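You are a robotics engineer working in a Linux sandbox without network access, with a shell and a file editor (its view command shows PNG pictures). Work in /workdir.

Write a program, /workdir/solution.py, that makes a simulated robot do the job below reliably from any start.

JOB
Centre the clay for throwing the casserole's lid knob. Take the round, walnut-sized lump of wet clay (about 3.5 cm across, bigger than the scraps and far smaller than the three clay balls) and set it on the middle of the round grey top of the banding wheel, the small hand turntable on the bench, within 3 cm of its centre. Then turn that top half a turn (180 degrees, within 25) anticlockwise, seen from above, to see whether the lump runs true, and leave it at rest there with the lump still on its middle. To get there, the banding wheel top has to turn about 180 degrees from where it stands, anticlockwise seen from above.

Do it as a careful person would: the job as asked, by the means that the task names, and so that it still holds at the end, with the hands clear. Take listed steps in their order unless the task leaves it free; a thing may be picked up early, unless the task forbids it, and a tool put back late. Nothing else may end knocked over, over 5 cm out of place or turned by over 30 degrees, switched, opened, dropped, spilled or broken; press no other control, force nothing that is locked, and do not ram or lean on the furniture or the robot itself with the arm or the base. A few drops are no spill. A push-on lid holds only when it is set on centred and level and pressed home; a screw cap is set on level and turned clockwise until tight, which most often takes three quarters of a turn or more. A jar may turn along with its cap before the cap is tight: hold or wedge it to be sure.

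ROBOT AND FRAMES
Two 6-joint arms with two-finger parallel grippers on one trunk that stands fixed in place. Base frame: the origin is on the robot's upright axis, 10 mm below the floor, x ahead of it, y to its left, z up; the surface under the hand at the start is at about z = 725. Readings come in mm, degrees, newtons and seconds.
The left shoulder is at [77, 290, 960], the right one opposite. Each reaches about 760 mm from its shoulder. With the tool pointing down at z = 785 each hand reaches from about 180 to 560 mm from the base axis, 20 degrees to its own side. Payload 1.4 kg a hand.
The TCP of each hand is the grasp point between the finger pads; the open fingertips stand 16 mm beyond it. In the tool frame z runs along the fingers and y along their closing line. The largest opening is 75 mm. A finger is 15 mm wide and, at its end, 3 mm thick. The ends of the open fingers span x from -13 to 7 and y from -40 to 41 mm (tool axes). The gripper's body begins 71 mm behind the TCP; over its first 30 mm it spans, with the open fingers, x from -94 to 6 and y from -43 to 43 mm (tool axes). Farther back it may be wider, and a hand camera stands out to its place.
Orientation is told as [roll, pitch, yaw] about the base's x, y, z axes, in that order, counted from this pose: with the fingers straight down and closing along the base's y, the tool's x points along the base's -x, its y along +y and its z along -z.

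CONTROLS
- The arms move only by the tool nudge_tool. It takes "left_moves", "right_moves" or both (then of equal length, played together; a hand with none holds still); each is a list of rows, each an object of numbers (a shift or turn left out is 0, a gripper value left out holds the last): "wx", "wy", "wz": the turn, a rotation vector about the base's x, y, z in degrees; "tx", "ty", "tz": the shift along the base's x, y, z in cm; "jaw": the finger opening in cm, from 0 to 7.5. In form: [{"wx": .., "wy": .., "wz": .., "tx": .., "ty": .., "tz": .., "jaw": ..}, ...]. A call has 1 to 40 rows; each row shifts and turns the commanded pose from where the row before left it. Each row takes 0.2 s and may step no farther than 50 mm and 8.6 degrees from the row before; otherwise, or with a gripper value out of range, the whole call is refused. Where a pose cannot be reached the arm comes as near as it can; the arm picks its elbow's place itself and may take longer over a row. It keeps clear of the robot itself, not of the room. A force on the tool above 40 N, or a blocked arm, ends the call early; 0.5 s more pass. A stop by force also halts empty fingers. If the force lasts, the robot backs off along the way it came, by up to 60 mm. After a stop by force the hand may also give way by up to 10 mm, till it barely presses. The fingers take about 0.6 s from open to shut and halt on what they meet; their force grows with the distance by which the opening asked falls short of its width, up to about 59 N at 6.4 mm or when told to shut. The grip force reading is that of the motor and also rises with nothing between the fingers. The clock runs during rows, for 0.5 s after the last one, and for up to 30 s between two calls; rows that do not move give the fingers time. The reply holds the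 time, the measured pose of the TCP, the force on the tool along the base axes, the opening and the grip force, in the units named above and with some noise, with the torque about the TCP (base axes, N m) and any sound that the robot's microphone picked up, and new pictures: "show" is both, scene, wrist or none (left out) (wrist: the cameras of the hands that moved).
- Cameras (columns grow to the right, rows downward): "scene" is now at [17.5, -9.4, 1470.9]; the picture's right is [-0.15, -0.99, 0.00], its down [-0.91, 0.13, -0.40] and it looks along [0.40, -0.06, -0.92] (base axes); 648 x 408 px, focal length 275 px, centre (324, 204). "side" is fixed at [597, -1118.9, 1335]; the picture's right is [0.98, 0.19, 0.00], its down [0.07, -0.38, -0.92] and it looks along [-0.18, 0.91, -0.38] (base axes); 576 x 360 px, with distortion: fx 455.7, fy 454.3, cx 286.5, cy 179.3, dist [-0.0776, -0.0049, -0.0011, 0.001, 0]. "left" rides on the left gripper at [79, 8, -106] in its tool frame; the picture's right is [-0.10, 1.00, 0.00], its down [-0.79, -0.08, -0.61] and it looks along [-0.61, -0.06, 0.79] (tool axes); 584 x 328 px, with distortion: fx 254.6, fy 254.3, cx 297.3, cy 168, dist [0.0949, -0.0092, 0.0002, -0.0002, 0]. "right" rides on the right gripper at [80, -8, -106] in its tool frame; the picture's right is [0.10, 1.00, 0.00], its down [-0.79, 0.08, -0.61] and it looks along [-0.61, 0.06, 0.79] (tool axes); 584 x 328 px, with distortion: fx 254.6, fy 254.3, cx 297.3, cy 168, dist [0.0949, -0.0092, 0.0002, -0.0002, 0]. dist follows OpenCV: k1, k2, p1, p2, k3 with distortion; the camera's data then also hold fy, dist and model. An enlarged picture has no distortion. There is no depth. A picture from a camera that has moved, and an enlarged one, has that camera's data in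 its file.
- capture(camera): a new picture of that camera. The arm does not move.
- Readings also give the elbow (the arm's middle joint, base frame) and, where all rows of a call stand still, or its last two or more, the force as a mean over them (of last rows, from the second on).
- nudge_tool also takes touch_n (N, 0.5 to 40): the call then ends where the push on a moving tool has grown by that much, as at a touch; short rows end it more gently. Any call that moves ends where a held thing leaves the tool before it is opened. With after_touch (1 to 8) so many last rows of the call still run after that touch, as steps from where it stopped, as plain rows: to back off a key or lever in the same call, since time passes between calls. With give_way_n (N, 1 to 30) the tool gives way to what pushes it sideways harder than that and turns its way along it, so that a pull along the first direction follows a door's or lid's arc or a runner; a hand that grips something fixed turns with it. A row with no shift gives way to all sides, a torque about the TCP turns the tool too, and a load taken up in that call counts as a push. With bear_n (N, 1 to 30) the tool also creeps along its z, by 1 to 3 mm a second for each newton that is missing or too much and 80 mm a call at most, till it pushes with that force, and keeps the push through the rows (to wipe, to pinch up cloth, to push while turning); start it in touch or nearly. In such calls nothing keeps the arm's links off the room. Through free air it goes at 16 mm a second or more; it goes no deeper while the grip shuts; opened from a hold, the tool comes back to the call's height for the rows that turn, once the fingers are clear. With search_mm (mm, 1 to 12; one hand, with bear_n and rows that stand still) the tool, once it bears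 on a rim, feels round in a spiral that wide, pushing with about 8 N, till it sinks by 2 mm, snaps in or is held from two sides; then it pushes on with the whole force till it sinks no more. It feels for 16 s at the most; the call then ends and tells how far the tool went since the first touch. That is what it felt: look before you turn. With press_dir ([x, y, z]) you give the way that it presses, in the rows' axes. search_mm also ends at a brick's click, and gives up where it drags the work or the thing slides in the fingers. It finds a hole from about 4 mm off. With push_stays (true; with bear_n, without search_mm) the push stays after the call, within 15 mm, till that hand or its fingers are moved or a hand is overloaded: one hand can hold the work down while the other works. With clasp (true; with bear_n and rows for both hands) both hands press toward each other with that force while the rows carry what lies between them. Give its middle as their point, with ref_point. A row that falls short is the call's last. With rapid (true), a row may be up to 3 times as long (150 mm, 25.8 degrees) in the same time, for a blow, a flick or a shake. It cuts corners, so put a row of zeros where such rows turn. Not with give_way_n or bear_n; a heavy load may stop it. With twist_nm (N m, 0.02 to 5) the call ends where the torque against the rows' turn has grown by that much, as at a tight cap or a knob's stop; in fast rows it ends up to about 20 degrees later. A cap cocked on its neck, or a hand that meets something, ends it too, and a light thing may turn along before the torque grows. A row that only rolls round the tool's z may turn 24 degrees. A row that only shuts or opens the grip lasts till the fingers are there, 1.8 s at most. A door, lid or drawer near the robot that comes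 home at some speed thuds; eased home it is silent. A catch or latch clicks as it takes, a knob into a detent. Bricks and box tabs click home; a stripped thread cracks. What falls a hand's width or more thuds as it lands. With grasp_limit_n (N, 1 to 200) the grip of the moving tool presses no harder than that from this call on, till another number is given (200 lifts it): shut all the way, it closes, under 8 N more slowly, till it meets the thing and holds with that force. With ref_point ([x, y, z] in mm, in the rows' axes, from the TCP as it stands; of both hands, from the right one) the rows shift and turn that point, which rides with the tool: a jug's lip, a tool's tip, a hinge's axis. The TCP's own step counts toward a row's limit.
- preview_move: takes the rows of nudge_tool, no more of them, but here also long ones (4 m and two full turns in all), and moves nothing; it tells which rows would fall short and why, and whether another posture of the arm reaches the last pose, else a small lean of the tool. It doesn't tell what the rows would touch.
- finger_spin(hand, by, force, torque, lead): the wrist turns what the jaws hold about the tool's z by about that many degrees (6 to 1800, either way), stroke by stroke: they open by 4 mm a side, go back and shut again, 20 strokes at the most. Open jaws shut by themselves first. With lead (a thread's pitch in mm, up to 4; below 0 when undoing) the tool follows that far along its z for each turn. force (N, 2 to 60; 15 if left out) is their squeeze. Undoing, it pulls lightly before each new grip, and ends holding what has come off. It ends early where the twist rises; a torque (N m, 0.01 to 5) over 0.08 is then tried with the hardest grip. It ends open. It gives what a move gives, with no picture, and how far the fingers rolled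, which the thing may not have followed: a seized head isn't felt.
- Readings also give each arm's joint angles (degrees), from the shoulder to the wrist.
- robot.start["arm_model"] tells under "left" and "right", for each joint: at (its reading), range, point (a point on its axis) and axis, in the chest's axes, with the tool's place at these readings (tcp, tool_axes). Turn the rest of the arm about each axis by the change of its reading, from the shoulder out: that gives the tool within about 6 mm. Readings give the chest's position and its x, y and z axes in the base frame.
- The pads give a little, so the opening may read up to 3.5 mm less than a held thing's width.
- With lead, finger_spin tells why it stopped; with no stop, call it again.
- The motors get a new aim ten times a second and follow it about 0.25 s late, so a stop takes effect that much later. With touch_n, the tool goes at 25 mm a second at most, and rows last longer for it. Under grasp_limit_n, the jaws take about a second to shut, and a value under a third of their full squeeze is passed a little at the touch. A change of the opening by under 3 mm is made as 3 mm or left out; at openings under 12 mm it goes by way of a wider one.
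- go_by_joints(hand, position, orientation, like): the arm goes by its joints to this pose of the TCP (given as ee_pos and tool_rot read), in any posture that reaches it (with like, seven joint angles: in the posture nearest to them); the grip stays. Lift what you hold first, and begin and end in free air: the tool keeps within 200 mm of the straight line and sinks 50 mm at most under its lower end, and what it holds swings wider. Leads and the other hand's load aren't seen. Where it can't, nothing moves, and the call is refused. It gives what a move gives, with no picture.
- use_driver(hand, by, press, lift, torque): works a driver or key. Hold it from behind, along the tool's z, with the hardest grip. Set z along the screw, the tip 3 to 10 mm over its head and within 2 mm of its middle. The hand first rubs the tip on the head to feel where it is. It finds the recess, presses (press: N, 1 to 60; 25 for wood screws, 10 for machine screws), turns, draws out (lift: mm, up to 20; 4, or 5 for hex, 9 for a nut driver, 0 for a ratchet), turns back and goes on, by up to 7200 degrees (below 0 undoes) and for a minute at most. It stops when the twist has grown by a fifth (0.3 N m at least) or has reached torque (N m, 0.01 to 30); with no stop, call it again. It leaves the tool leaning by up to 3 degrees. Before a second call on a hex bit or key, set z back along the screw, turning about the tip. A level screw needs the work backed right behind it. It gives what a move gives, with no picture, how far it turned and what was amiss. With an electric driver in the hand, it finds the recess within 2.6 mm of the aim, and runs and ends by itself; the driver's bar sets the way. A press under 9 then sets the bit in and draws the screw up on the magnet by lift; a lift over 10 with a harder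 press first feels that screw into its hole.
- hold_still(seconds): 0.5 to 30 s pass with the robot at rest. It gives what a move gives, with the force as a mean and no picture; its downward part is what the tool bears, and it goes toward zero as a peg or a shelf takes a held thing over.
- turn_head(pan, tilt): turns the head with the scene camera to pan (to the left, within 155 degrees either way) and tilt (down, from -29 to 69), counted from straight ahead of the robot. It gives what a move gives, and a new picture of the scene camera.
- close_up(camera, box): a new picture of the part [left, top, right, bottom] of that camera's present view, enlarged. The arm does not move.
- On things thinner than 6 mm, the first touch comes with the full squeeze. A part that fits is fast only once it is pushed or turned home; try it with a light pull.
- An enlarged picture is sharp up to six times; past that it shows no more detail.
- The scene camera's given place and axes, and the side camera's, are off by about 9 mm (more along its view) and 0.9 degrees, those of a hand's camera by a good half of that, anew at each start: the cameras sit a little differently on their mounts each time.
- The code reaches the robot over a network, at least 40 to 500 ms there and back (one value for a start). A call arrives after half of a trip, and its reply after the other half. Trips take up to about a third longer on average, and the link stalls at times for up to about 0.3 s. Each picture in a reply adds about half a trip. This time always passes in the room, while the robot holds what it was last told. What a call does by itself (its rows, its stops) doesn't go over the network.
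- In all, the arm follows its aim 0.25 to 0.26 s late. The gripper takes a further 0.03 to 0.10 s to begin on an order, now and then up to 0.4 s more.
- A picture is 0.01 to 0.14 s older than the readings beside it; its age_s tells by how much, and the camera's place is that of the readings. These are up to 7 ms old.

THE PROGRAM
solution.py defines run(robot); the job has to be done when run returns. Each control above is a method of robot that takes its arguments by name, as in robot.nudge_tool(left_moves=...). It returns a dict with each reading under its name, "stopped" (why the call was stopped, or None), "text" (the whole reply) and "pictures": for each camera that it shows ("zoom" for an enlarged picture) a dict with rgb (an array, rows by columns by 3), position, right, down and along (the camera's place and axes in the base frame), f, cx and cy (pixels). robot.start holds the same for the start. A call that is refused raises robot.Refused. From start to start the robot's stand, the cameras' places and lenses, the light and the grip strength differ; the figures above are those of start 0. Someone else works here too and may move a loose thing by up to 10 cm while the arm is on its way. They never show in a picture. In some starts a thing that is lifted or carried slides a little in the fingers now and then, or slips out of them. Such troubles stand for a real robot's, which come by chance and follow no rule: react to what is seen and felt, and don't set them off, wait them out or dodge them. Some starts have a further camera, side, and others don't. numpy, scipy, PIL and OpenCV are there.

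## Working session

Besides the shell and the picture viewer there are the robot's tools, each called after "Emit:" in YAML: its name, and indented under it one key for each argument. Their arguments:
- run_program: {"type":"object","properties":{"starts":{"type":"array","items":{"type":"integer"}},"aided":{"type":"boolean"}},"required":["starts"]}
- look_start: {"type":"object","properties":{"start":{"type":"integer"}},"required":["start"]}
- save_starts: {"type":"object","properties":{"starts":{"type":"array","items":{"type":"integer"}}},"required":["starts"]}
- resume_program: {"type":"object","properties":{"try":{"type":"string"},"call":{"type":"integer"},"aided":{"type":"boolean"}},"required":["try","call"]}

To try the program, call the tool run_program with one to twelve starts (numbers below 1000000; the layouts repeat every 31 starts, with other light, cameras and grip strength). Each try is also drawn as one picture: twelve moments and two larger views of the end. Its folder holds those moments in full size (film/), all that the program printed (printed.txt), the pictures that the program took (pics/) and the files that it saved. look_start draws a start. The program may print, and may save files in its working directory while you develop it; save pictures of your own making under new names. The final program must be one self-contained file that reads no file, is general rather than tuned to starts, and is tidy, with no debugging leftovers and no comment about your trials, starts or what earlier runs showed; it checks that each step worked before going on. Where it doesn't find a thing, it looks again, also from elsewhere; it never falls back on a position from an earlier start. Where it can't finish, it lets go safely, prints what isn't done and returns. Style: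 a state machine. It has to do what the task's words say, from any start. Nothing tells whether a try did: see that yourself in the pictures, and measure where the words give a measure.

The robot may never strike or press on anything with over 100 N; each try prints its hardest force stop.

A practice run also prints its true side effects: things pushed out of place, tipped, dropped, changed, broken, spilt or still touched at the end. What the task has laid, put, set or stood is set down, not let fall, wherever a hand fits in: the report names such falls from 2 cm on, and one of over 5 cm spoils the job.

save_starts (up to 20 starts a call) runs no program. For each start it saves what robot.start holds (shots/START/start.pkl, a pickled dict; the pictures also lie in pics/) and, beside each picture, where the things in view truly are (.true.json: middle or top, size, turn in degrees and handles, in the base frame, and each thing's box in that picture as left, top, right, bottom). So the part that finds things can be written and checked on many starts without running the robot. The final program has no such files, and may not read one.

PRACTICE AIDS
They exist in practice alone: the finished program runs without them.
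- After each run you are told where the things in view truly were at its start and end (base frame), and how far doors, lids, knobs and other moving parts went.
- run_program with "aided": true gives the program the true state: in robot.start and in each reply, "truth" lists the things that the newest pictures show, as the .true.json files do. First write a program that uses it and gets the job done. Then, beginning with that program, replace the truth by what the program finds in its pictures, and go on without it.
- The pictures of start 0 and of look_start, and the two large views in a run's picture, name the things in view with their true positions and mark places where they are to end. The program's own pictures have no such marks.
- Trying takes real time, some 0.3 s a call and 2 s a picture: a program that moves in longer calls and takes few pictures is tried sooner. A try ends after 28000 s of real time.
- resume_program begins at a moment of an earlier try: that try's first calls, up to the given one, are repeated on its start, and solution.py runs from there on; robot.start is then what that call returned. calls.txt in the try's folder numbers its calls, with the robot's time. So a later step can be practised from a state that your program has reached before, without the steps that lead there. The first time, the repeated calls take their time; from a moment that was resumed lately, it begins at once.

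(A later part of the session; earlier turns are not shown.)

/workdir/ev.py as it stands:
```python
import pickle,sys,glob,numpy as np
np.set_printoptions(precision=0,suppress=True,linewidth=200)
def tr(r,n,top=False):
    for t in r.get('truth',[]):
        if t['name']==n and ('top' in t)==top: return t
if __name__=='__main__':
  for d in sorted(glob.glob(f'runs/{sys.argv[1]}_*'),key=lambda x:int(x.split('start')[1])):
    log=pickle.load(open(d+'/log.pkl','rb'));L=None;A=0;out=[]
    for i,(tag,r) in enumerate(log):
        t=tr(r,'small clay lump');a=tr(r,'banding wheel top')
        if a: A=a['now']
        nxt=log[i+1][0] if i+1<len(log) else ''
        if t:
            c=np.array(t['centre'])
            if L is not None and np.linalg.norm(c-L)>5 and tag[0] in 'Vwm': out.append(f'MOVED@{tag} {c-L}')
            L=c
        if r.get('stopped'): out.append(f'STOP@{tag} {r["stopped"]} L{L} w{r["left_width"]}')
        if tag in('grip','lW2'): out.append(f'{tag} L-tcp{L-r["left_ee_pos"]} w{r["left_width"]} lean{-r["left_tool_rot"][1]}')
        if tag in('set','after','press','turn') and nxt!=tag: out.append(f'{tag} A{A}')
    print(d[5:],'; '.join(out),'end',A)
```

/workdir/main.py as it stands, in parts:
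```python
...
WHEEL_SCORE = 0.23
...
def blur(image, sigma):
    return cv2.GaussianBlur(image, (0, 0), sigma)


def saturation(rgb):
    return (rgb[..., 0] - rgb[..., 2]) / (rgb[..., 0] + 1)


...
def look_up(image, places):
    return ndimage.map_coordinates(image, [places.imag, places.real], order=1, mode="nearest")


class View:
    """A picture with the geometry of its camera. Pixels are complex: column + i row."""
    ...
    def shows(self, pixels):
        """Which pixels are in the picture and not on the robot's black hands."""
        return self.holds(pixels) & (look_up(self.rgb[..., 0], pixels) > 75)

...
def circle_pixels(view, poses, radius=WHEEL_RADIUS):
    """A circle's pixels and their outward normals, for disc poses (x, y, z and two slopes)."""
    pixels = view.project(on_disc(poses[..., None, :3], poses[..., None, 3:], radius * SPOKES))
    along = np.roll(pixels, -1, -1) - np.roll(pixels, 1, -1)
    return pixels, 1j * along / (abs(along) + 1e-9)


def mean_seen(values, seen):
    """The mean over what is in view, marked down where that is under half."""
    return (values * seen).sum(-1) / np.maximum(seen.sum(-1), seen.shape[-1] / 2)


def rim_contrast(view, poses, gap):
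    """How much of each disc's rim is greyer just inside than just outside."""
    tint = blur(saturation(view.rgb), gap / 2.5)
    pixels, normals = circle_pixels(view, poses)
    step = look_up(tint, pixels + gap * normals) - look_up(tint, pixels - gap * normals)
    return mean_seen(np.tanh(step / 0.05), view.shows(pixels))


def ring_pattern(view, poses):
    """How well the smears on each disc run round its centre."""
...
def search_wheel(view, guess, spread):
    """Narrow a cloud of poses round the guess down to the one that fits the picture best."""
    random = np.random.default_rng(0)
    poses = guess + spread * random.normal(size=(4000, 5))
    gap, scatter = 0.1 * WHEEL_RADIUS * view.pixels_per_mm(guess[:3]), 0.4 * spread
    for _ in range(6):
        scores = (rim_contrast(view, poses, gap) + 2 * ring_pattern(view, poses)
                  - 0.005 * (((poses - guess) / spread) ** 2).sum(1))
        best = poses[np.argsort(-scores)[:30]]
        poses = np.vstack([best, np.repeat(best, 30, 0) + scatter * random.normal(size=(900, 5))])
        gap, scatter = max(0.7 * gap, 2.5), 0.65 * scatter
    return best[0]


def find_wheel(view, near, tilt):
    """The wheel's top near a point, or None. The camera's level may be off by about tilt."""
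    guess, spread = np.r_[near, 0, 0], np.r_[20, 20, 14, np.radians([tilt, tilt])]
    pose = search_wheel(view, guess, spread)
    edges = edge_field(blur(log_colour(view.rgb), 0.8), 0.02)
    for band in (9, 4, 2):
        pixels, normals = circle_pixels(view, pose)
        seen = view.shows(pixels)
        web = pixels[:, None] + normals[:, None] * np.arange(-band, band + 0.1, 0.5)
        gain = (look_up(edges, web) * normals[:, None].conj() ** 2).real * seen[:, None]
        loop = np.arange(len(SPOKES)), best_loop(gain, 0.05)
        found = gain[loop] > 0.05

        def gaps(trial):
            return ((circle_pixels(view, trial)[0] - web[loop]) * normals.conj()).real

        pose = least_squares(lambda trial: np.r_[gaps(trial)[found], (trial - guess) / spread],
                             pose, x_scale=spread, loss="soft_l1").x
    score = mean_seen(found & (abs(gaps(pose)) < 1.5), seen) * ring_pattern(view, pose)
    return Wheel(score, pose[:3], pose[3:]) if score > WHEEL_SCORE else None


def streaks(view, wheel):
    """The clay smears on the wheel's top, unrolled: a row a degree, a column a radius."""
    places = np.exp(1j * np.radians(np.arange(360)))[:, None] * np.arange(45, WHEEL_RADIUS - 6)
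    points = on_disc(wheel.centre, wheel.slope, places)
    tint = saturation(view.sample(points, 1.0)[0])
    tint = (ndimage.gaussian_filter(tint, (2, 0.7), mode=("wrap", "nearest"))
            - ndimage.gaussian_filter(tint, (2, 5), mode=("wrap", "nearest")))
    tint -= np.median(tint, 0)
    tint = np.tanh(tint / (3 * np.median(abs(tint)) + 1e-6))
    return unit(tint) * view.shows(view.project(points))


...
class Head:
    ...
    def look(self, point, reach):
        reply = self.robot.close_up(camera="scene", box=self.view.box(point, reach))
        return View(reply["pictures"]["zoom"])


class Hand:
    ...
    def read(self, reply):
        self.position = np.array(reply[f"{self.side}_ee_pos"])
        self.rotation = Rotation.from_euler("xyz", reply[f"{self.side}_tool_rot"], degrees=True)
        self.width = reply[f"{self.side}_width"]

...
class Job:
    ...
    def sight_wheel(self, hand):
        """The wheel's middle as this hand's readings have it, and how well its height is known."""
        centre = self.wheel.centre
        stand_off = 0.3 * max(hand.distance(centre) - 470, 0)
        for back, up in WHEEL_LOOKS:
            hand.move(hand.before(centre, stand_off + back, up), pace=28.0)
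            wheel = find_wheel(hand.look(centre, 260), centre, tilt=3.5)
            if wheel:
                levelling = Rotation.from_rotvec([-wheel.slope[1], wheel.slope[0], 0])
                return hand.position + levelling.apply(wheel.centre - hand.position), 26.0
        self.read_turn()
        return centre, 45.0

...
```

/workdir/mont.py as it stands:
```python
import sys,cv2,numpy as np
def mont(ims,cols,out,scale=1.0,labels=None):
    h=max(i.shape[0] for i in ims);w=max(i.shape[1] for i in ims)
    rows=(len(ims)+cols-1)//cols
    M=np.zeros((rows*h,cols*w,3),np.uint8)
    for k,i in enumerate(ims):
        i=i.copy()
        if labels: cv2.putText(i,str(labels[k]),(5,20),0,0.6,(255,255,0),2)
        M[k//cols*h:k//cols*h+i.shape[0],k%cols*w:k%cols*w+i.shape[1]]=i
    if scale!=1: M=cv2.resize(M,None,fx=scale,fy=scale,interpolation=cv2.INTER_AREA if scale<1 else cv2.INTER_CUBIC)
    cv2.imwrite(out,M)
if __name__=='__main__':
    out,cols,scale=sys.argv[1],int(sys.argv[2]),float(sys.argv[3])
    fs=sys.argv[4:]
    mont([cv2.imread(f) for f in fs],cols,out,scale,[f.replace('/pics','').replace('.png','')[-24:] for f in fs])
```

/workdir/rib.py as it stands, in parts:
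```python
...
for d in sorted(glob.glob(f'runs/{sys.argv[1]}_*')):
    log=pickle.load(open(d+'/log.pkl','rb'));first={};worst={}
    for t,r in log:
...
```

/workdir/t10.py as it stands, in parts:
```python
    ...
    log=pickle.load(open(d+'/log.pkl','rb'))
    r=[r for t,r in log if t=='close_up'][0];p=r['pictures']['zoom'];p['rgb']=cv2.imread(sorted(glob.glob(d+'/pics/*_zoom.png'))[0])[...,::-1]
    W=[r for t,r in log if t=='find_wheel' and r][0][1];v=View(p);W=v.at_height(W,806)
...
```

View /workdir/v/a.png

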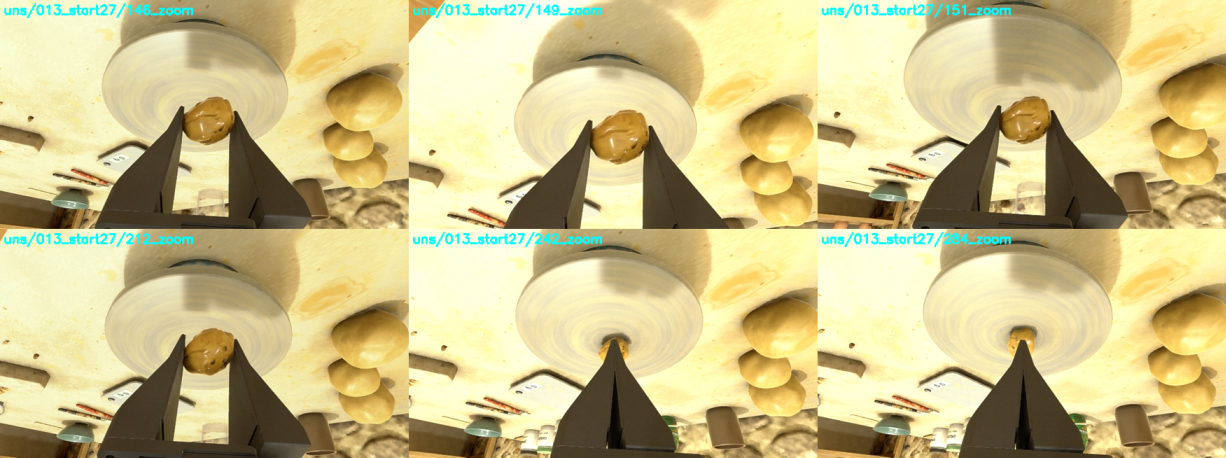

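```bash
cd /workdir && cat > t12.py <<'E'
import sys,glob,pickle,json,time,re
import main
from main import *
from multiprocessing import Pool
np.set_printoptions(precision=0,suppress=True,linewidth=200)
cv2.setNumThreads(1)
def cases(runs):
    out=[]
    for rn in runs:
      for d in sorted(glob.glob(f'runs/{rn}_start*')):
        log=pickle.load(open(d+'/log.pkl','rb'));st='';zs=sorted(glob.glob(d+'/pics/*_zoom.png'));k=-1
        for t,r in log:
            if t in('survey','carry','turn'): st=t
            if t=='close_up': k+=1
            if t=='find_wheel':
                if st=='survey': W=r[1] if r else W
                else: out.append((zs[k],W))
    return out
def load(f):
    p=json.load(open(f[:-3]+'json'));p['rgb']=cv2.imread(f)[...,::-1];return View(p)
src=open('main.py').read()
body=src[src.index('def find_wheel'):src.index('def streaks')].replace('np.r_[20, 20, 14, np.radians([tilt, tilt])]','np.r_[tilt[:3],np.radians([tilt[3]]*2)]').replace('if score > WHEEL_SCORE else None','')
exec(body)
def job(c):
    v=load(c[0]);o=[]
    for sp in ((20,20,14,3.5),(25,25,22,4.5),(28,28,28,5)):
        w=find_wheel(v,c[1],sp);o.append('%.2f %s %s'%(w.score,w.centre-c[1],np.degrees(w.slope)))
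    return c[0][5:].replace('/pics','')[:-9]+' | '+' | '.join('%-34s'%x for x in o)
if __name__=='__main__':
    for l in Pool(8).map(job,cases(sys.argv[1:])): print(l)
E
OMP_NUM_THREADS=1 python t12.py 012 013
```

```text
012_start12/048 | 0.35 [-14. -12.  35.] [ 1. -1.]    | 0.35 [-14. -13.  35.] [ 1. -1.]    | 0.32 [-15. -12.  34.] [ 2. -1.]   
012_start12/083 | 0.38 [-17.  -7.  23.] [-2.  0.]    | 0.39 [-16.  -7.  23.] [-2.  1.]    | 0.41 [-16.  -7.  23.] [-2.  0.]   
012_start23/048 | 0.37 [ -9. -25.   6.] [ 1. -1.]    | 0.37 [ -9. -25.   6.] [ 1. -1.]    | 0.36 [ -9. -25.   6.] [ 1. -1.]   
012_start23/081 | 0.54 [-12.  -8.   4.] [-0.  1.]    | 0.56 [-11.  -8.   4.] [-1.  1.]    | 0.54 [-12.  -9.   4.] [-0.  1.]   
012_start24/043 | 0.39 [-15. -19.  22.] [ 4. -3.]    | 0.40 [-15. -19.  22.] [ 4. -3.]    | 0.39 [-15. -19.  22.] [ 4. -3.]   
012_start24/074 | 0.51 [ 0. 19.  3.] [2. 0.]         | 0.50 [ 0. 19.  2.] [3. 0.]         | 0.50 [ 0. 19.  2.] [3. 0.]        
012_start25/042 | 0.43 [ 15. -30.  -4.] [ 1. -2.]    | 0.43 [ 15. -30.  -4.] [ 1. -2.]    | 0.43 [ 15. -30.  -3.] [ 1. -2.]   
012_start25/070 | 0.48 [17. -1. -0.] [-0.  0.]       | 0.49 [17. -1. -0.] [-0.  0.]       | 0.48 [17. -1. -0.] [0. 0.]        
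012_start26/050 | 0.52 [ 6. -9. -3.] [-1. -3.]       | 0.50 [  6. -10.  -3.] [-1. -3.]    | 0.50 [  6. -10.  -3.] [-1. -3.]   
012_start26/084 | 0.60 [ 18.  19. -15.] [2. 0.]      | 0.56 [ 20.  20. -16.] [ 2. -1.]    | 0.59 [ 18.  18. -15.] [2. 1.]     
012_start28/048 | 0.53 [-10.   6.  -4.] [0. 0.]      | 0.52 [-10.   6.  -4.] [0. 0.]      | 0.52 [-10.   6.  -4.] [0. 1.]     
012_start28/082 | 0.54 [-5. 20. -3.] [ 4. -0.]       | 0.53 [-5. 20. -4.] [ 4. -0.]       | 0.53 [-5. 20. -4.] [ 4. -0.]      
012_start29/048 | 0.41 [  8. -16.  -4.] [ 2. -2.]    | 0.40 [  8. -16.  -4.] [ 2. -2.]    | 0.32 [ 10. -16.  -2.] [ 2. -9.]   
012_start29/080 | 0.63 [  5.  -9. -15.] [-3. -3.]    | 0.64 [  6.  -9. -15.] [-3. -3.]    | 0.64 [  6.  -9. -15.] [-3. -3.]   
012_start30/045 | 0.41 [  2. -21.  26.] [ 3. -3.]    | 0.41 [  2. -21.  26.] [ 3. -3.]    | 0.42 [  2. -21.  26.] [ 3. -3.]   
012_start30/076 | 0.53 [24. 11.  8.] [ 3. -1.]       | 0.49 [22. 10.  7.] [4. 0.]         | 0.53 [23. 12.  8.] [ 3. -1.]      
012_start31/047 | 0.41 [  0. -21.  14.] [ 0. -0.]    | 0.42 [  0. -21.  14.] [ 0. -0.]    | 0.42 [  0. -21.  14.] [0. 0.]     
012_start31/078 | 0.58 [-18. -15.   8.] [-8.  0.]    | 0.56 [-18. -15.   8.] [-8.  0.]    | 0.57 [-18. -15.   8.] [-8.  0.]   
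012_start32/045 | 0.42 [ 14.  31. -18.] [-2.  6.]    | 0.43 [ 14.  31. -18.] [-2.  5.]    | 0.42 [ 14.  31. -18.] [-2.  6.]   
012_start32/082 | 0.53 [13. 10. -7.] [1. 2.]         | 0.56 [14. 12. -7.] [0. 1.]         | 0.53 [13. 10. -7.] [1. 2.]        
012_start33/047 | 0.52 [-2. 24.  1.] [-3.  1.]       | 0.52 [-2. 24.  1.] [-3.  1.]       | 0.52 [-2. 24.  1.] [-3.  1.]      
012_start33/081 | 0.45 [-15.   3.   3.] [-3.  2.]    | 0.44 [-15.   3.   3.] [-3.  2.]    | 0.46 [-14.   3.   3.] [-4.  2.]   
013_start27/146 | 0.18 [24.  3. 54.] [9. 7.]         | 0.24 [20.  5. 58.] [8. 8.]         | 0.23 [20.  5. 58.] [8. 8.]        
013_start27/149 | 0.12 [21. 25. 42.] [ 6. -1.]       | 0.14 [27. 24. 44.] [ 4. -2.]       | 0.16 [50. 23. 28.] [7. 0.]        
013_start27/151 | 0.22 [23.  2. 49.] [7. 5.]         | 0.19 [53. 16. 26.] [17. -1.]       | 0.19 [125. -85.  88.] [-3. -1.]   
013_start27/212 | 0.29 [30.  1. 37.] [ 7. -0.]       | 0.32 [33.  3. 35.] [ 8. -0.]       | 0.21 [40.  5. 38.] [14.  2.]      
013_start27/242 | 0.29 [25. -2. 46.] [ 8. -4.]       | 0.27 [24. -3. 47.] [ 7. -4.]       | 0.25 [24. -3. 47.] [ 8. -4.]      
013_start27/284 | 0.27 [27.  4. 49.] [9. 4.]         | 0.33 [26. -1. 45.] [ 7. -2.]       | 0.52 [31.  2. 37.] [ 7. -0.]      
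013_start27/330 | 0.30 [35.  6. 29.] [6. 3.]         | 0.38 [36.  2. 35.] [10. -0.]       | 0.48 [31.  2. 37.] [7. 0.]        
013_start58/118 | 0.32 [43.  9. 26.] [ 7. -0.]       | 0.32 [43.  9. 26.] [ 7. -0.]       | 0.26 [48. 12. 18.] [7. 3.]        
013_start58/149 | 0.53 [42. 12. 25.] [ 7. -0.]       | 0.55 [42. 12. 25.] [ 7. -0.]       | 0.53 [42. 12. 25.] [ 7. -0.]      
013_start58/187 | 0.55 [44. 11. 26.] [ 8. -0.]       | 0.55 [44. 11. 26.] [ 7. -0.]       | 0.55 [44. 10. 26.] [ 7. -0.]      
013_start58/230 | 0.52 [44. 12. 25.] [ 8. -0.]       | 0.52 [43. 11. 26.] [ 7. -1.]       | 0.40 [40.  9. 33.] [ 9. -4.]      
013_start89/124 | 0.44 [ 31. -17.  22.] [8. 0.]      | 0.44 [ 31. -17.  22.] [8. 0.]      | 0.44 [ 31. -17.  22.] [8. 0.]     
013_start89/155 | 0.56 [ 30. -14.  21.] [7. 0.]      | 0.57 [ 30. -14.  21.] [7. 0.]      | 0.56 [ 30. -14.  21.] [7. 0.]     
013_start89/198 | 0.58 [ 30. -14.  22.] [ 7. -0.]    | 0.58 [ 30. -14.  22.] [7. 0.]      | 0.58 [ 30. -14.  22.] [7. 0.]     
013_start89/242 | 0.56 [ 29. -13.  22.] [8. 0.]      | 0.56 [ 29. -13.  22.] [8. 0.]      | 0.56 [ 29. -13.  22.] [8. 0.]     
```

```bash
cd /workdir && cat > t13.py <<'E'
from t12 import *
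from mont import mont
ims=[]
for f,W in [c for c in cases(['013']) if 'start27' in c[0]][:6]:
    v=load(f);sp=np.r_[20,20,14,np.radians([3.5,3.5])];g=np.r_[W,0,0]
    p0=search_wheel(v,g,sp);w=find_wheel(v,W,(20,20,14,3.5));pt=np.r_[W+[31,2,37],np.radians(7),0]
    im=np.uint8(np.clip(saturation(v.rgb)*500,0,255));im=cv2.cvtColor(im,cv2.COLOR_GRAY2BGR)
    for p,c in((p0,(0,0,255)),(np.r_[w.centre,w.slope],(0,255,0)),(pt,(255,0,0))):
        for q in circle_pixels(v,p)[0]: cv2.circle(im,(int(q.real),int(q.imag)),1,c,-1)
        print(f[-12:],p[:3]-W,np.degrees(p[3:]),'%.2f %.2f'%(rim_contrast(v,p,2.5),ring_pattern(v,p)))
    ims.append(im)
mont(ims,3,'v/a.png',0.8)
E
python t13.py
```

```text
146_zoom.png [24.  8. 47.] [7. 4.] 0.43 0.38
146_zoom.png [24.  3. 54.] [9. 7.] 0.27 0.31
146_zoom.png [31.  2. 37.] [7. 0.] 0.12 0.33
149_zoom.png [36. 29. 28.] [ 3. -1.] 0.23 0.43
149_zoom.png [21. 25. 42.] [ 6. -1.] -0.02 0.30
149_zoom.png [31.  2. 37.] [7. 0.] -0.17 0.33
151_zoom.png [23.  7. 49.] [7. 7.] 0.45 0.39
151_zoom.png [23.  2. 49.] [7. 5.] 0.14 0.32
151_zoom.png [31.  2. 37.] [7. 0.] 0.17 0.30
212_zoom.png [35.  2. 28.] [ 5. -2.] 0.56 0.32
212_zoom.png [30.  1. 37.] [ 7. -0.] 0.08 0.30
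212_zoom.png [31.  2. 37.] [7. 0.] 0.11 0.32
242_zoom.png [25. -7. 42.] [ 5. -6.] 0.49 0.46
242_zoom.png [25. -2. 46.] [ 8. -4.] 0.04 0.42
242_zoom.png [31.  2. 37.] [7. 0.] 0.02 0.43
284_zoom.png [27.  6. 41.] [6. 5.] 0.40 0.48
284_zoom.png [27.  4. 49.] [9. 4.] 0.20 0.42
284_zoom.png [31.  2. 37.] [7. 0.] -0.05 0.53
```

View /workdir/v/a.png

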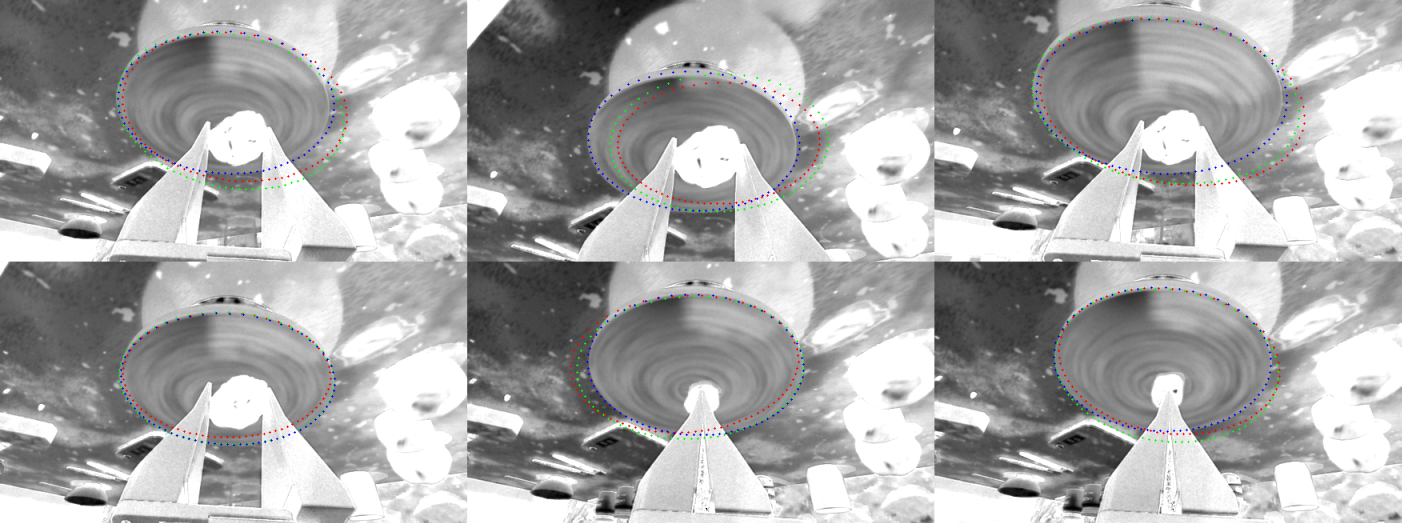

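```bash
cd /workdir && cat > t14.py <<'E'
from t12 import *
def allcases(runs):
    out=[]
    for rn in runs:
      for d in sorted(glob.glob(f'runs/{rn}_start*')):
        try: log=pickle.load(open(d+'/log.pkl','rb'))
        except Exception: continue
        st='';zs=sorted(glob.glob(d+'/pics/*_zoom.png'));k=-1;W=None
        for e in log:
            t,r=e[0],e[1]
            if t in('survey','carry','turn'): st=t
            if t=='close_up': k+=1
            if t=='find_wheel':
                if st=='survey':
                    if W is None and r: out.append((zs[k],r[1]+[15,-15,10]))
                    W=r[1] if r else W
                else: out.append((zs[k],W))
    return out
old=main.rim_contrast
def new(view, poses, gap):
    tint = blur(saturation(view.rgb) + 0.02*np.maximum(view.rgb[...,0]-240,0), gap / 2.5)
    pixels, normals = circle_pixels(view, poses)
    step = look_up(tint, pixels + gap * normals) - look_up(tint, pixels - gap * normals)
    return mean_seen(np.tanh(step / 0.05), view.shows(pixels))
def job(c):
    v=load(c[0]);o=[];S=[];C=[]
    for rc,sp in ((old,(20,20,14,3.5)),(new,(20,20,14,3.5)),(new,(22,22,20,4))):
        main.rim_contrast=rc
        if v.position[2]>1300: sp=sp[:3]+(1,)
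        w=find_wheel(v,c[1],sp);o.append('%.2f %s %s'%(w.score,w.centre-c[1],np.degrees(w.slope)));S.append(w.score);C.append(w.centre)
    px=circle_pixels(v,np.r_[w.centre,w.slope],95)[0];R=np.percentile(look_up(v.rgb[...,0],px),80)
    return np.ptp(S)>0.05 or np.ptp(C,axis=0).max()>3 or R>235,S,c[0][5:].replace('/pics','')[:-9]+' R%d | '%R+' | '.join('%-34s'%x for x in o)
if __name__=='__main__':
    R=Pool(8).map(job,allcases(sys.argv[1:]))
    for d,s,l in R:
        if d: print(l)
    S=np.array([r[1] for r in R]);print(len(S),[round(x,3) for x in S.mean(0)],[round(x,2) for x in S.min(0)])
E
OMP_NUM_THREADS=1 python t14.py 005 006 007 008 012 013
```

```text
006_start12/498 R147 | 0.22 [-11. -13.  34.] [ 4. -6.]    | 0.22 [-11. -13.  34.] [ 4. -6.]    | 0.34 [-13. -12.  32.] [ 2. -1.]   
006_start5/1011 R194 | 0.00 [0. 0. 0.] [-0.  0.]          | 0.00 [0. 0. 0.] [-0.  0.]          | 0.00 [-47.  34. -75.] [ 1. -1.]   
006_start5/296 R166 | 0.28 [  9. -25.  11.] [ 0. -1.]    | 0.28 [  9. -25.  11.] [ 0. -1.]    | 0.22 [ 10. -27.   9.] [ 2. -2.]   
006_start5/451 R160 | 0.07 [ 10. -26.   3.] [-1.  0.]    | 0.07 [ 10. -26.   3.] [-1.  0.]    | 0.06 [ 12. -28.   0.] [1. 0.]     
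006_start5/590 R163 | 0.07 [ 15. -40.   4.] [-1. -0.]    | 0.07 [ 15. -40.   4.] [-1. -0.]    | 0.05 [  9. -34.  15.] [0. 0.]     
006_start5/680 R164 | 0.01 [18. -3.  4.] [ 0. -1.]       | 0.01 [18. -3.  4.] [ 0. -1.]       | 0.11 [ 50. -58. -16.] [-2.  5.]   
006_start5/998 R172 | 0.05 [49. 23. -1.] [0. 0.]         | 0.05 [49. 23. -1.] [0. 0.]         | 0.06 [52. 22. -5.] [0. 0.]        
013_start27/146 R227 | 0.18 [24.  3. 54.] [9. 7.]         | 0.25 [34. -1. 36.] [ 7. -0.]       | 0.25 [35. -1. 35.] [ 7. -0.]      
013_start27/149 R246 | 0.12 [21. 25. 42.] [ 6. -1.]       | 0.30 [35.  0. 37.] [7. 0.]         | 0.31 [35.  0. 37.] [7. 0.]        
013_start27/151 R238 | 0.22 [23.  2. 49.] [7. 5.]         | 0.30 [32. -1. 35.] [ 7. -0.]       | 0.30 [32. -1. 35.] [ 7. -0.]      
013_start27/242 R247 | 0.29 [25. -2. 46.] [ 8. -4.]       | 0.40 [32.  2. 36.] [ 7. -0.]       | 0.42 [32.  2. 36.] [ 7. -0.]      
013_start27/284 R247 | 0.27 [27.  4. 49.] [9. 4.]         | 0.52 [31.  2. 37.] [ 7. -0.]       | 0.53 [31.  2. 37.] [ 7. -0.]      
013_start27/330 R242 | 0.30 [35.  6. 29.] [6. 3.]         | 0.48 [31.  3. 37.] [ 7. -0.]       | 0.50 [31.  3. 37.] [ 7. -0.]      
109 [np.float64(0.43), np.float64(0.439), np.float64(0.44)] [np.float64(0.0), np.float64(0.0), np.float64(0.0)]
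```

```bash
cd /workdir && python sm.py 012 | sed 's/.*TURN/TURN/'; sed -n '/== turn/,/== survey/p' runs/012_start30/dbg.txt | grep -v ' r 1 pos' | cut -c1-150
```

```text
TURN W0.38 84° 161° 179° |SURV W0.67 179° L2.48 |FINI
TURN W0.54 84° 160° 179° |SURV W0.66 179° L2.39 |FINI
TURN W0.51 88° 155° 176° 179° |SURV W0.69 179° L2.57 |FINI
TURN W0.48 96° 168° 181° |SURV W0.60 181° L2.43 |FINI
TURN W0.60 81° 163° 181° |SURV W0.59 181° L2.43 |FINI
start27 |SURV W0.58 L1.89 |REAC L1.92 L1.91 L1.95 |GRAS rest(-6,1,-0)ln37 L2.10 miss(-3,-2,-6)c2 rest(-4,2,-4)ln37 L2.05 miss(-1,-1,-5)c4 rest(-3,1,-4)ln37 L2.10 miss(-2,-1,-4)c4 w30 |CARR SHORT |RECO w30 rest(2,-1,4)ln37 |SURV W0.62 0° L1.86 |REAC L1.78 L1.87 L2.05 |GRAS rest(-6,2,-2)ln38 L1.97 miss(3,-2,-2)c2 w30 |CARR SHORT |RECO w30 rest(3,-1,2)ln36 |SURV W0.62 0° L1.31 L2.05 |REAC L2.01 L1.86 L1.88 |GRAS rest(-12,4,0)ln36 L2.17 miss(8,-4,-3)c2 w30 |CARR SHORT |RECO w30 rest(2,-2,1)ln37 |SURV W0.64 0° L1.99 |REAC L2.07 L1.91 L2.03 |GRAS rest(-11,5,-0)ln37 L2.07 miss(7,-4,-4)c2 w30 |CARR SHORT |RECO w30 rest(0,-3,2)ln36 |SURV W0.63 0° L1.34 L1.89 |REAC L2.10 L2.05 L1.91 |GRAS rest(-15,1,1)ln36 L2.11 miss(10,-2,-3)c2 w30 |CARR SHORT |RECO w30 rest(1,-1,2)ln36 |SURV W0.65 0° L2.16 |REAC L2.17 L2.08 L1.99 |GRAS rest(-13,-0,-3)ln37 L2.03 miss(15,2,-4)c1 rest(-12,-1,-1)ln37 L2.01 miss(10,1,-4)c1 w30 |CARR SHORT |RECO w30 rest(3,1,3)ln36 |SURV W0.64 0° L1.33 L2.27 |REAC L2.21 L2.18 L2.20 |GRAS rest(-14,-2,-1)ln36 L2.10 miss(13,1,-3)c1 w30 |CARR SHORT |RECO w30 rest(1,-1,2)ln36 |SURV W0.64 0° L1.31 L2.42 |REAC L2.33 L2.17 L2.16 |GRAS rest(-9,3,-2)ln37 L2.15 miss(7,-3,-3)c1 w30 |CARR SHORT |RECO w30 rest(2,-1,2)ln36 |GIVE
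TURN W0.54 77° 154° 180° |SURV W0.63 181° L2.25 |FINI
TURN W0.63 88° 159° 179° |SURV W0.65 179° L2.40 |FINI
TURN W0.53 91° 157° 177° 179° |SURV W0.56 179° L2.46 |FINI
TURN W0.58 91° 158° 176° 178° |SURV W0.63 179° L2.58 |FINI
TURN W0.53 86° 158° 177° 179° |SURV W0.61 180° L2.52 |FINI
TURN W0.45 75° 147° 179° |SURV W0.70 179° L2.52 |FINI
== turn
   85.5 r 13 pos [ 417.9 -173.9  920.1] err [ 3.1 -0.4  2.2] lean 8.4 w 0.8 Fz -0.7 [429.0, -165.0, 816.0] -0.0  
   find_wheel near [ 424.2 -170.1  787.9] -> ('0.53', array([ 447.9, -158.7,  795.5]), array([ 2.8, -1. ]))
   88.2 r 5 pos [ 368.  -185.3  847.6] err [ 3.9  0.3 -0.9] lean 11.1 w 0.8 Fz -0.7 [429.0, -165.0, 816.0] -0.0  
== lower [ 364.1 -185.6  812.5] 24.0
   106.7 r 23 pos [ 466.9 -228.6  819.7] err [ 9.8  9.4 15.2] lean 14.3 w 0.5 Fz 5.6 [430.0, -171.0, 816.0] 90.6  
   turn_between 91.0 0.81
   112.4 r 23 pos [ 523.2 -155.6  819.2] err [-1.6 -0.1 14.7] lean 11.4 w 0.5 Fz 3.4 [435.0, -171.0, 816.0] 157.0  
   turn_between 157.0 0.82
   114.9 r 7 pos [ 518.9 -124.3  820. ] err [ 1.1 -1.2 15.5] lean 11.6 w 0.8 Fz 5.7 [436.0, -170.0, 816.0] 176.2  
   turn_between 177.0 0.78
   turn_between 179.0 0.77
== relax
   117.9 r 3 pos [ 521.5 -118.9  825.5] err [3.8 1.4 5.2] lean 12.2 w 0.8 Fz 0.7 [437.0, -170.0, 816.0] 178.9  
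   119.0 r 2 pos [ 533.2 -114.6  830.1] err [3.9 1.1 4.8] lean 12.3 w 0.8 Fz -1.0 [437.0, -170.0, 816.0] 178.9  
   120.8 r 5 pos [ 531.1 -116.4  856.1] err [ 1.8 -0.7 -9.2] lean 11.7 w 0.8 Fz -2.0 [437.0, -170.0, 816.0] 178.9  
== survey
```

```bash
cd /workdir && for n in 58 89; do awk '/== carry/{c++} c==2' runs/013_start$n/dbg.txt | sed '/== survey/q' | cut -c1-150; done
```

```text
== carry
   115.6 r 2 pos [ 446.3 -106.8  757.6] err [-3.1 -1.8 -1.3] lean 35.6 w 34.8 Fz 2.4 [451.0, -118.0, 739.0] -0.0  
   117.2 r 4 pos [ 444.  -108.1  778.4] err [ -5.4  -3.1 -10.5] lean 34.4 w 34.8 Fz -4.5 [448.0, -119.0, 758.0] -0.0  
   119.0 r 5 pos [ 398.2 -128.7  879.7] err [-3.6  0.5  2. ] lean 8.0 w 34.8 Fz -1.1 [400.0, -141.0, 872.0] -0.0  
   121.6 r 9 pos [ 601.7 -229.5  909.6] err [-3.3  2.7  1.9] lean 25.9 w 34.8 Fz -2.0 [585.0, -225.0, 891.0] -0.0  
   find_wheel near [ 674.  -223.7  802.7] -> ('0.32', array([ 717. , -214.3,  828.5]), array([ 7.1, -0.1]))
   124.7 r 7 pos [ 688.6 -216.7  865.4] err [-5.6 -0.9  0.6] lean 41.8 w 34.8 Fz -0.3 [673.0, -213.0, 840.0] -0.0  
== set_down
== lower [ 694.2 -215.8  832.8] 26.0
   127.1 r 1 pos [ 690.8 -215.6  866.4] err [-3.4  0.2  4.6] lean 42.4 w 34.8 Fz -0.5 [676.0, -213.0, 840.0] -0.0  
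   128.1 r 1 pos [ 692.3 -215.6  864.9] err [-1.9  0.2  6.1] lean 42.7 w 34.8 Fz 0.9 [677.0, -212.0, 839.0] -0.0  
   129.1 r 1 pos [ 692.5 -215.8  862.7] err [-1.7  0.   6.9] lean 42.7 w 34.8 Fz 2.6 [677.0, -212.0, 836.0] -0.0  
   130.1 r 1 pos [ 693.1 -215.1  860.7] err [-1.1  0.7  7.9] lean 42.9 w 34.8 Fz 1.8 [678.0, -212.0, 834.0] -0.0  
   131.1 r 1 pos [ 692.4 -215.2  856.9] err [-1.8  0.6  7.1] lean 42.8 w 34.8 Fz 2.8 [678.0, -212.0, 831.0] -0.0  
   132.1 r 1 pos [ 692.8 -214.6  853.8] err [-1.4  1.2  7. ] lean 42.8 w 34.8 Fz 1.7 [678.0, -212.0, 828.0] -0.0  
   133.0 r 1 pos [ 692.3 -214.5  848.3] err [-1.9  1.3  4.5] lean 42.7 w 34.8 Fz 1.0 [678.0, -212.0, 822.0] -0.0  
   134.0 r 1 pos [ 692.6 -214.6  847. ] err [-1.6  1.2  6.2] lean 42.8 w 34.8 Fz 2.0 [678.0, -212.0, 821.0] -0.0  
   135.0 r 1 pos [ 693.4 -214.6  843.8] err [-0.8  1.2  6. ] lean 43.0 w 34.8 Fz 1.3 [679.0, -212.0, 817.0] 0.7  
   136.1 r 1 pos [ 694.2 -214.4  844.1] err [0.  1.4 9.3] lean 43.2 w 34.8 Fz 2.4 [680.0, -212.0, 817.0] 1.5  
   137.1 r 1 pos [ 695.6 -215.4  843.5] err [ 1.4  0.4 11.7] lean 43.6 w 34.8 Fz 1.3 [682.0, -212.0, 817.0] 6.6  
   138.0 r 1 pos [ 697.4 -215.6  843.4] err [ 3.2  0.2 14.6] lean 44.1 w 34.8 Fz 2.2 [684.0, -212.0, 817.0] 15.9  
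== relax
   139.4 r 3 pos [ 697.2 -215.6  844.9] err [-0.2  0.   1.5] lean 43.9 w 34.8 Fz 1.2 [683.0, -213.0, 818.0] 19.3  
   142.1 r 1 pos [ 697.8 -215.2  845.1] err [0.4 0.4 1.7] lean 44.1 w 61.7 Fz 2.3 [685.0, -213.0, 817.0] 21.5  
   144.7 r 2 pos [ 707.4 -214.5  850.6] err [-2.4 -0.5  2.2] lean 46.6 w 61.7 Fz 0.2 [685.0, -213.0, 817.0] 22.9  
   146.5 r 5 pos [ 706.2 -214.2  873.2] err [ -3.6  -0.2 -15.2] lean 47.3 w 61.7 Fz -2.4 [685.0, -213.0, 817.0] 22.9  
== survey
== carry
   134.3 r 2 pos [454.8 -57.7 764.6] err [-3.9 -3.4  4.9] lean 36.0 w 33.7 Fz 2.1 [464.0, -68.0, 745.0] -0.0  
   136.0 r 4 pos [452.5 -58.8 782.4] err [-6.2 -4.5 -7.3] lean 34.4 w 33.7 Fz -4.0 [460.0, -70.0, 762.0] -0.0  
   138.0 r 5 pos [411.2 -85.6 883.5] err [-1.9 -3.2  3. ] lean 7.8 w 33.7 Fz -1.5 [416.0, -97.0, 873.0] -0.0  
   140.7 r 9 pos [ 612.1 -217.2  914. ] err [-4.5 -2.9  3.5] lean 28.7 w 33.7 Fz -3.7 [600.0, -212.0, 894.0] -0.0  
   find_wheel near [ 691.5 -202.8  805.5] -> ('0.44', array([ 722. , -219.4,  827.1]), array([7.6, 0.3]))
   144.2 r 7 pos [ 693.1 -223.   866. ] err [-4.5 -1.7  2.7] lean 42.8 w 33.7 Fz -1.2 [682.0, -216.0, 840.0] -0.0  
== set_down
== lower [ 697.6 -221.3  831.3] 26.0
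   147.0 r 1 pos [ 694.2 -223.1  866.2] err [-3.4 -1.8  5.9] lean 43.0 w 33.7 Fz -0.3 [683.0, -216.0, 840.0] -0.0  
   148.2 r 1 pos [ 695.9 -222.7  867.3] err [-1.7 -1.4 10. ] lean 43.6 w 33.7 Fz 2.0 [685.0, -216.0, 841.0] -0.0  
   149.4 r 1 pos [ 696.1 -222.5  863.6] err [-1.5 -1.2  9.3] lean 43.6 w 33.7 Fz 1.3 [685.0, -216.0, 838.0] -0.0  
   150.5 r 1 pos [ 696.1 -222.7  862.3] err [-1.5 -1.4 11. ] lean 43.6 w 33.7 Fz 2.0 [685.0, -216.0, 836.0] -0.0  
   151.6 r 1 pos [ 696.5 -222.7  859.6] err [-1.1 -1.4 11.3] lean 43.6 w 33.7 Fz 1.7 [686.0, -216.0, 834.0] -0.0  
   152.8 r 1 pos [ 696.5 -222.4  856.2] err [-1.1 -1.1 10.9] lean 43.5 w 33.7 Fz 1.2 [686.0, -216.0, 830.0] -0.0  
   154.0 r 1 pos [ 697.  -222.4  852. ] err [-0.6 -1.1  9.7] lean 43.5 w 33.7 Fz -0.1 [686.0, -216.0, 826.0] -0.0  
   155.1 r 1 pos [ 697.  -222.9  849.4] err [-0.6 -1.6 10.1] lean 43.5 w 33.7 Fz 1.1 [686.0, -216.0, 823.0] -0.0  
   156.3 r 1 pos [ 697.3 -222.7  845.6] err [-0.3 -1.4  9.3] lean 43.5 w 33.7 Fz 1.7 [687.0, -216.0, 820.0] -0.0  
   157.4 r 1 pos [ 698.  -222.6  844.5] err [ 0.4 -1.3 11.2] lean 43.6 w 33.7 Fz 1.5 [687.0, -216.0, 818.0] 0.0  
   158.5 r 1 pos [ 699.7 -222.7  844.4] err [ 2.1 -1.4 14.1] lean 44.2 w 33.7 Fz 3.3 [690.0, -216.0, 818.0] 7.8  
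   159.6 r 1 pos [ 701.4 -222.7  844.2] err [ 3.8 -1.4 16.9] lean 44.8 w 33.7 Fz 2.4 [692.0, -216.0, 818.0] 22.4  
== relax
   161.1 r 3 pos [ 699.9 -224.2  848.2] err [-1.5 -1.5  4. ] lean 44.2 w 33.7 Fz -0.6 [690.0, -217.0, 822.0] 27.9  
   164.1 r 1 pos [ 699.9 -224.2  848.4] err [-1.5 -1.5  4.2] lean 44.2 w 61.7 Fz -0.7 [691.0, -217.0, 817.0] 27.9  
   167.1 r 2 pos [ 714.7 -223.4  857.9] err [ 0.9 -2.2  8.7] lean 48.0 w 61.7 Fz 0.9 [691.0, -217.0, 817.0] 27.9  
   169.0 r 5 pos [ 711.1 -222.6  880.5] err [-2.7 -1.4 -8.7] lean 48.7 w 61.7 Fz -1.6 [691.0, -217.0, 817.0] 27.9  
== survey
```

```bash
cd /workdir && python - <<'E'
s=open('main.py').read()
s=s.replace('''    """How much of each disc's rim is greyer just inside than just outside."""
    tint = blur(saturation(view.rgb), gap / 2.5)
''','''    """How much of each disc's rim is greyer just inside than just outside. Glare isn't grey."""
    glare = 0.02 * np.maximum(view.rgb[..., 0] - 240, 0)
    tint = blur(saturation(view.rgb) + glare, gap / 2.5)
''')
s=s.replace("np.r_[20, 20, 14, np.radians([tilt, tilt])]","np.r_[22, 22, 20, np.radians([tilt, tilt])]").replace("centre, tilt=3.5)","centre, tilt=4.0)")
s=s.replace('''        for _ in range(6):
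            sweep = np.clip(stop_at - self.turned, -80, 80)
            if abs(sweep) < 3:
                break
''','''        for _ in range(8):
            sweep = np.clip(0.7 * (stop_at - self.turned), -80, 80)
            if sweep * np.sign(stroke) < 3:
                break
''')
open('main.py','w').write(s)
E
cat main.py dbg.py > solution.py; python -c "import main"; cat t8.py | head -60
```

```text
import os
os.environ['OMP_NUM_THREADS']='1';os.environ['OPENBLAS_NUM_THREADS']='1'
import vis
from vis import *
import pickle,time,sys
from multiprocessing import Pool
cv2.setNumThreads(1)
np.set_printoptions(precision=2,suppress=True,linewidth=200)
D=pickle.load(open('v/D.pkl','rb'))
def job(k):
    x=D[k];tag=x['tag'];rng=np.random.default_rng(k)
    v=View(x['pic']);L=x['L'];al=[];orig=vis.rate_lump
    def rl(view,s):
        l=orig(view,s);al.append(l);return l
    vis.rate_lump=rl;t=time.time()
    if tag in('tile','sL3'):
        z=L[2]+rng.normal(0,10);near=v.at_height(v.position+v.axes[2]+v.axes[0]*(v.width/2-v.centre.real)/v.f+v.axes[1]*(v.height/2-v.centre.imag)/v.f,z)
        find_lump(v,near,260,z)
    else: find_lump(v,L+rng.normal(0,[12,12,7]) if tag[-1]=='0' else L+rng.normal(0,5,3),70 if tag[-1]=='0' else 35)
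    vis.rate_lump=orig
    inview=bool(v.holds(v.project(L),22*v.pixels_per_mm(L)))
    d=[abs(v.project(l.centre)-v.project(L))/v.pixels_per_mm(L) for l in al]
    tr=[l.score for l,e in zip(al,d) if e<32];fa=[(l.score,l.centre) for l,e in zip(al,d) if e>=45]
    return k,inview,max(tr,default=-1),max(fa,default=(-1,0),key=lambda t:t[0]),time.time()-t
ks=[637,723,623,582,595,235,120,311,782] if len(sys.argv)>1 else [k for k,x in enumerate(D) if x['tag'] in('tile','sL3','wL0','wL1','wL2','wL3')]
with Pool() as p: R=p.map(job,ks)
for tag in('tile','sL3','wL0','wL1','wL2','wL3','V0','V1','V2'):
  for run in '45':
    r=[a for a in R if D[a[0]]['tag']==tag and D[a[0]]['run'][2]==run]
    if not any(a[1] for a in r): continue
    tr=sorted((a[2],a[0]) for a in r if a[1]);fa=sorted(((a[3][0],a[0]) for a in r),reverse=True)
    print(tag,run,len(tr),'t %.2f'%np.mean([a[4] for a in r]),'true',' '.join('%.2f(%d)'%a for a in tr[:5]),'med %.2f'%tr[len(tr)//2][0],'| false',' '.join('%.2f(%d)'%a for a in fa[:4]))
```

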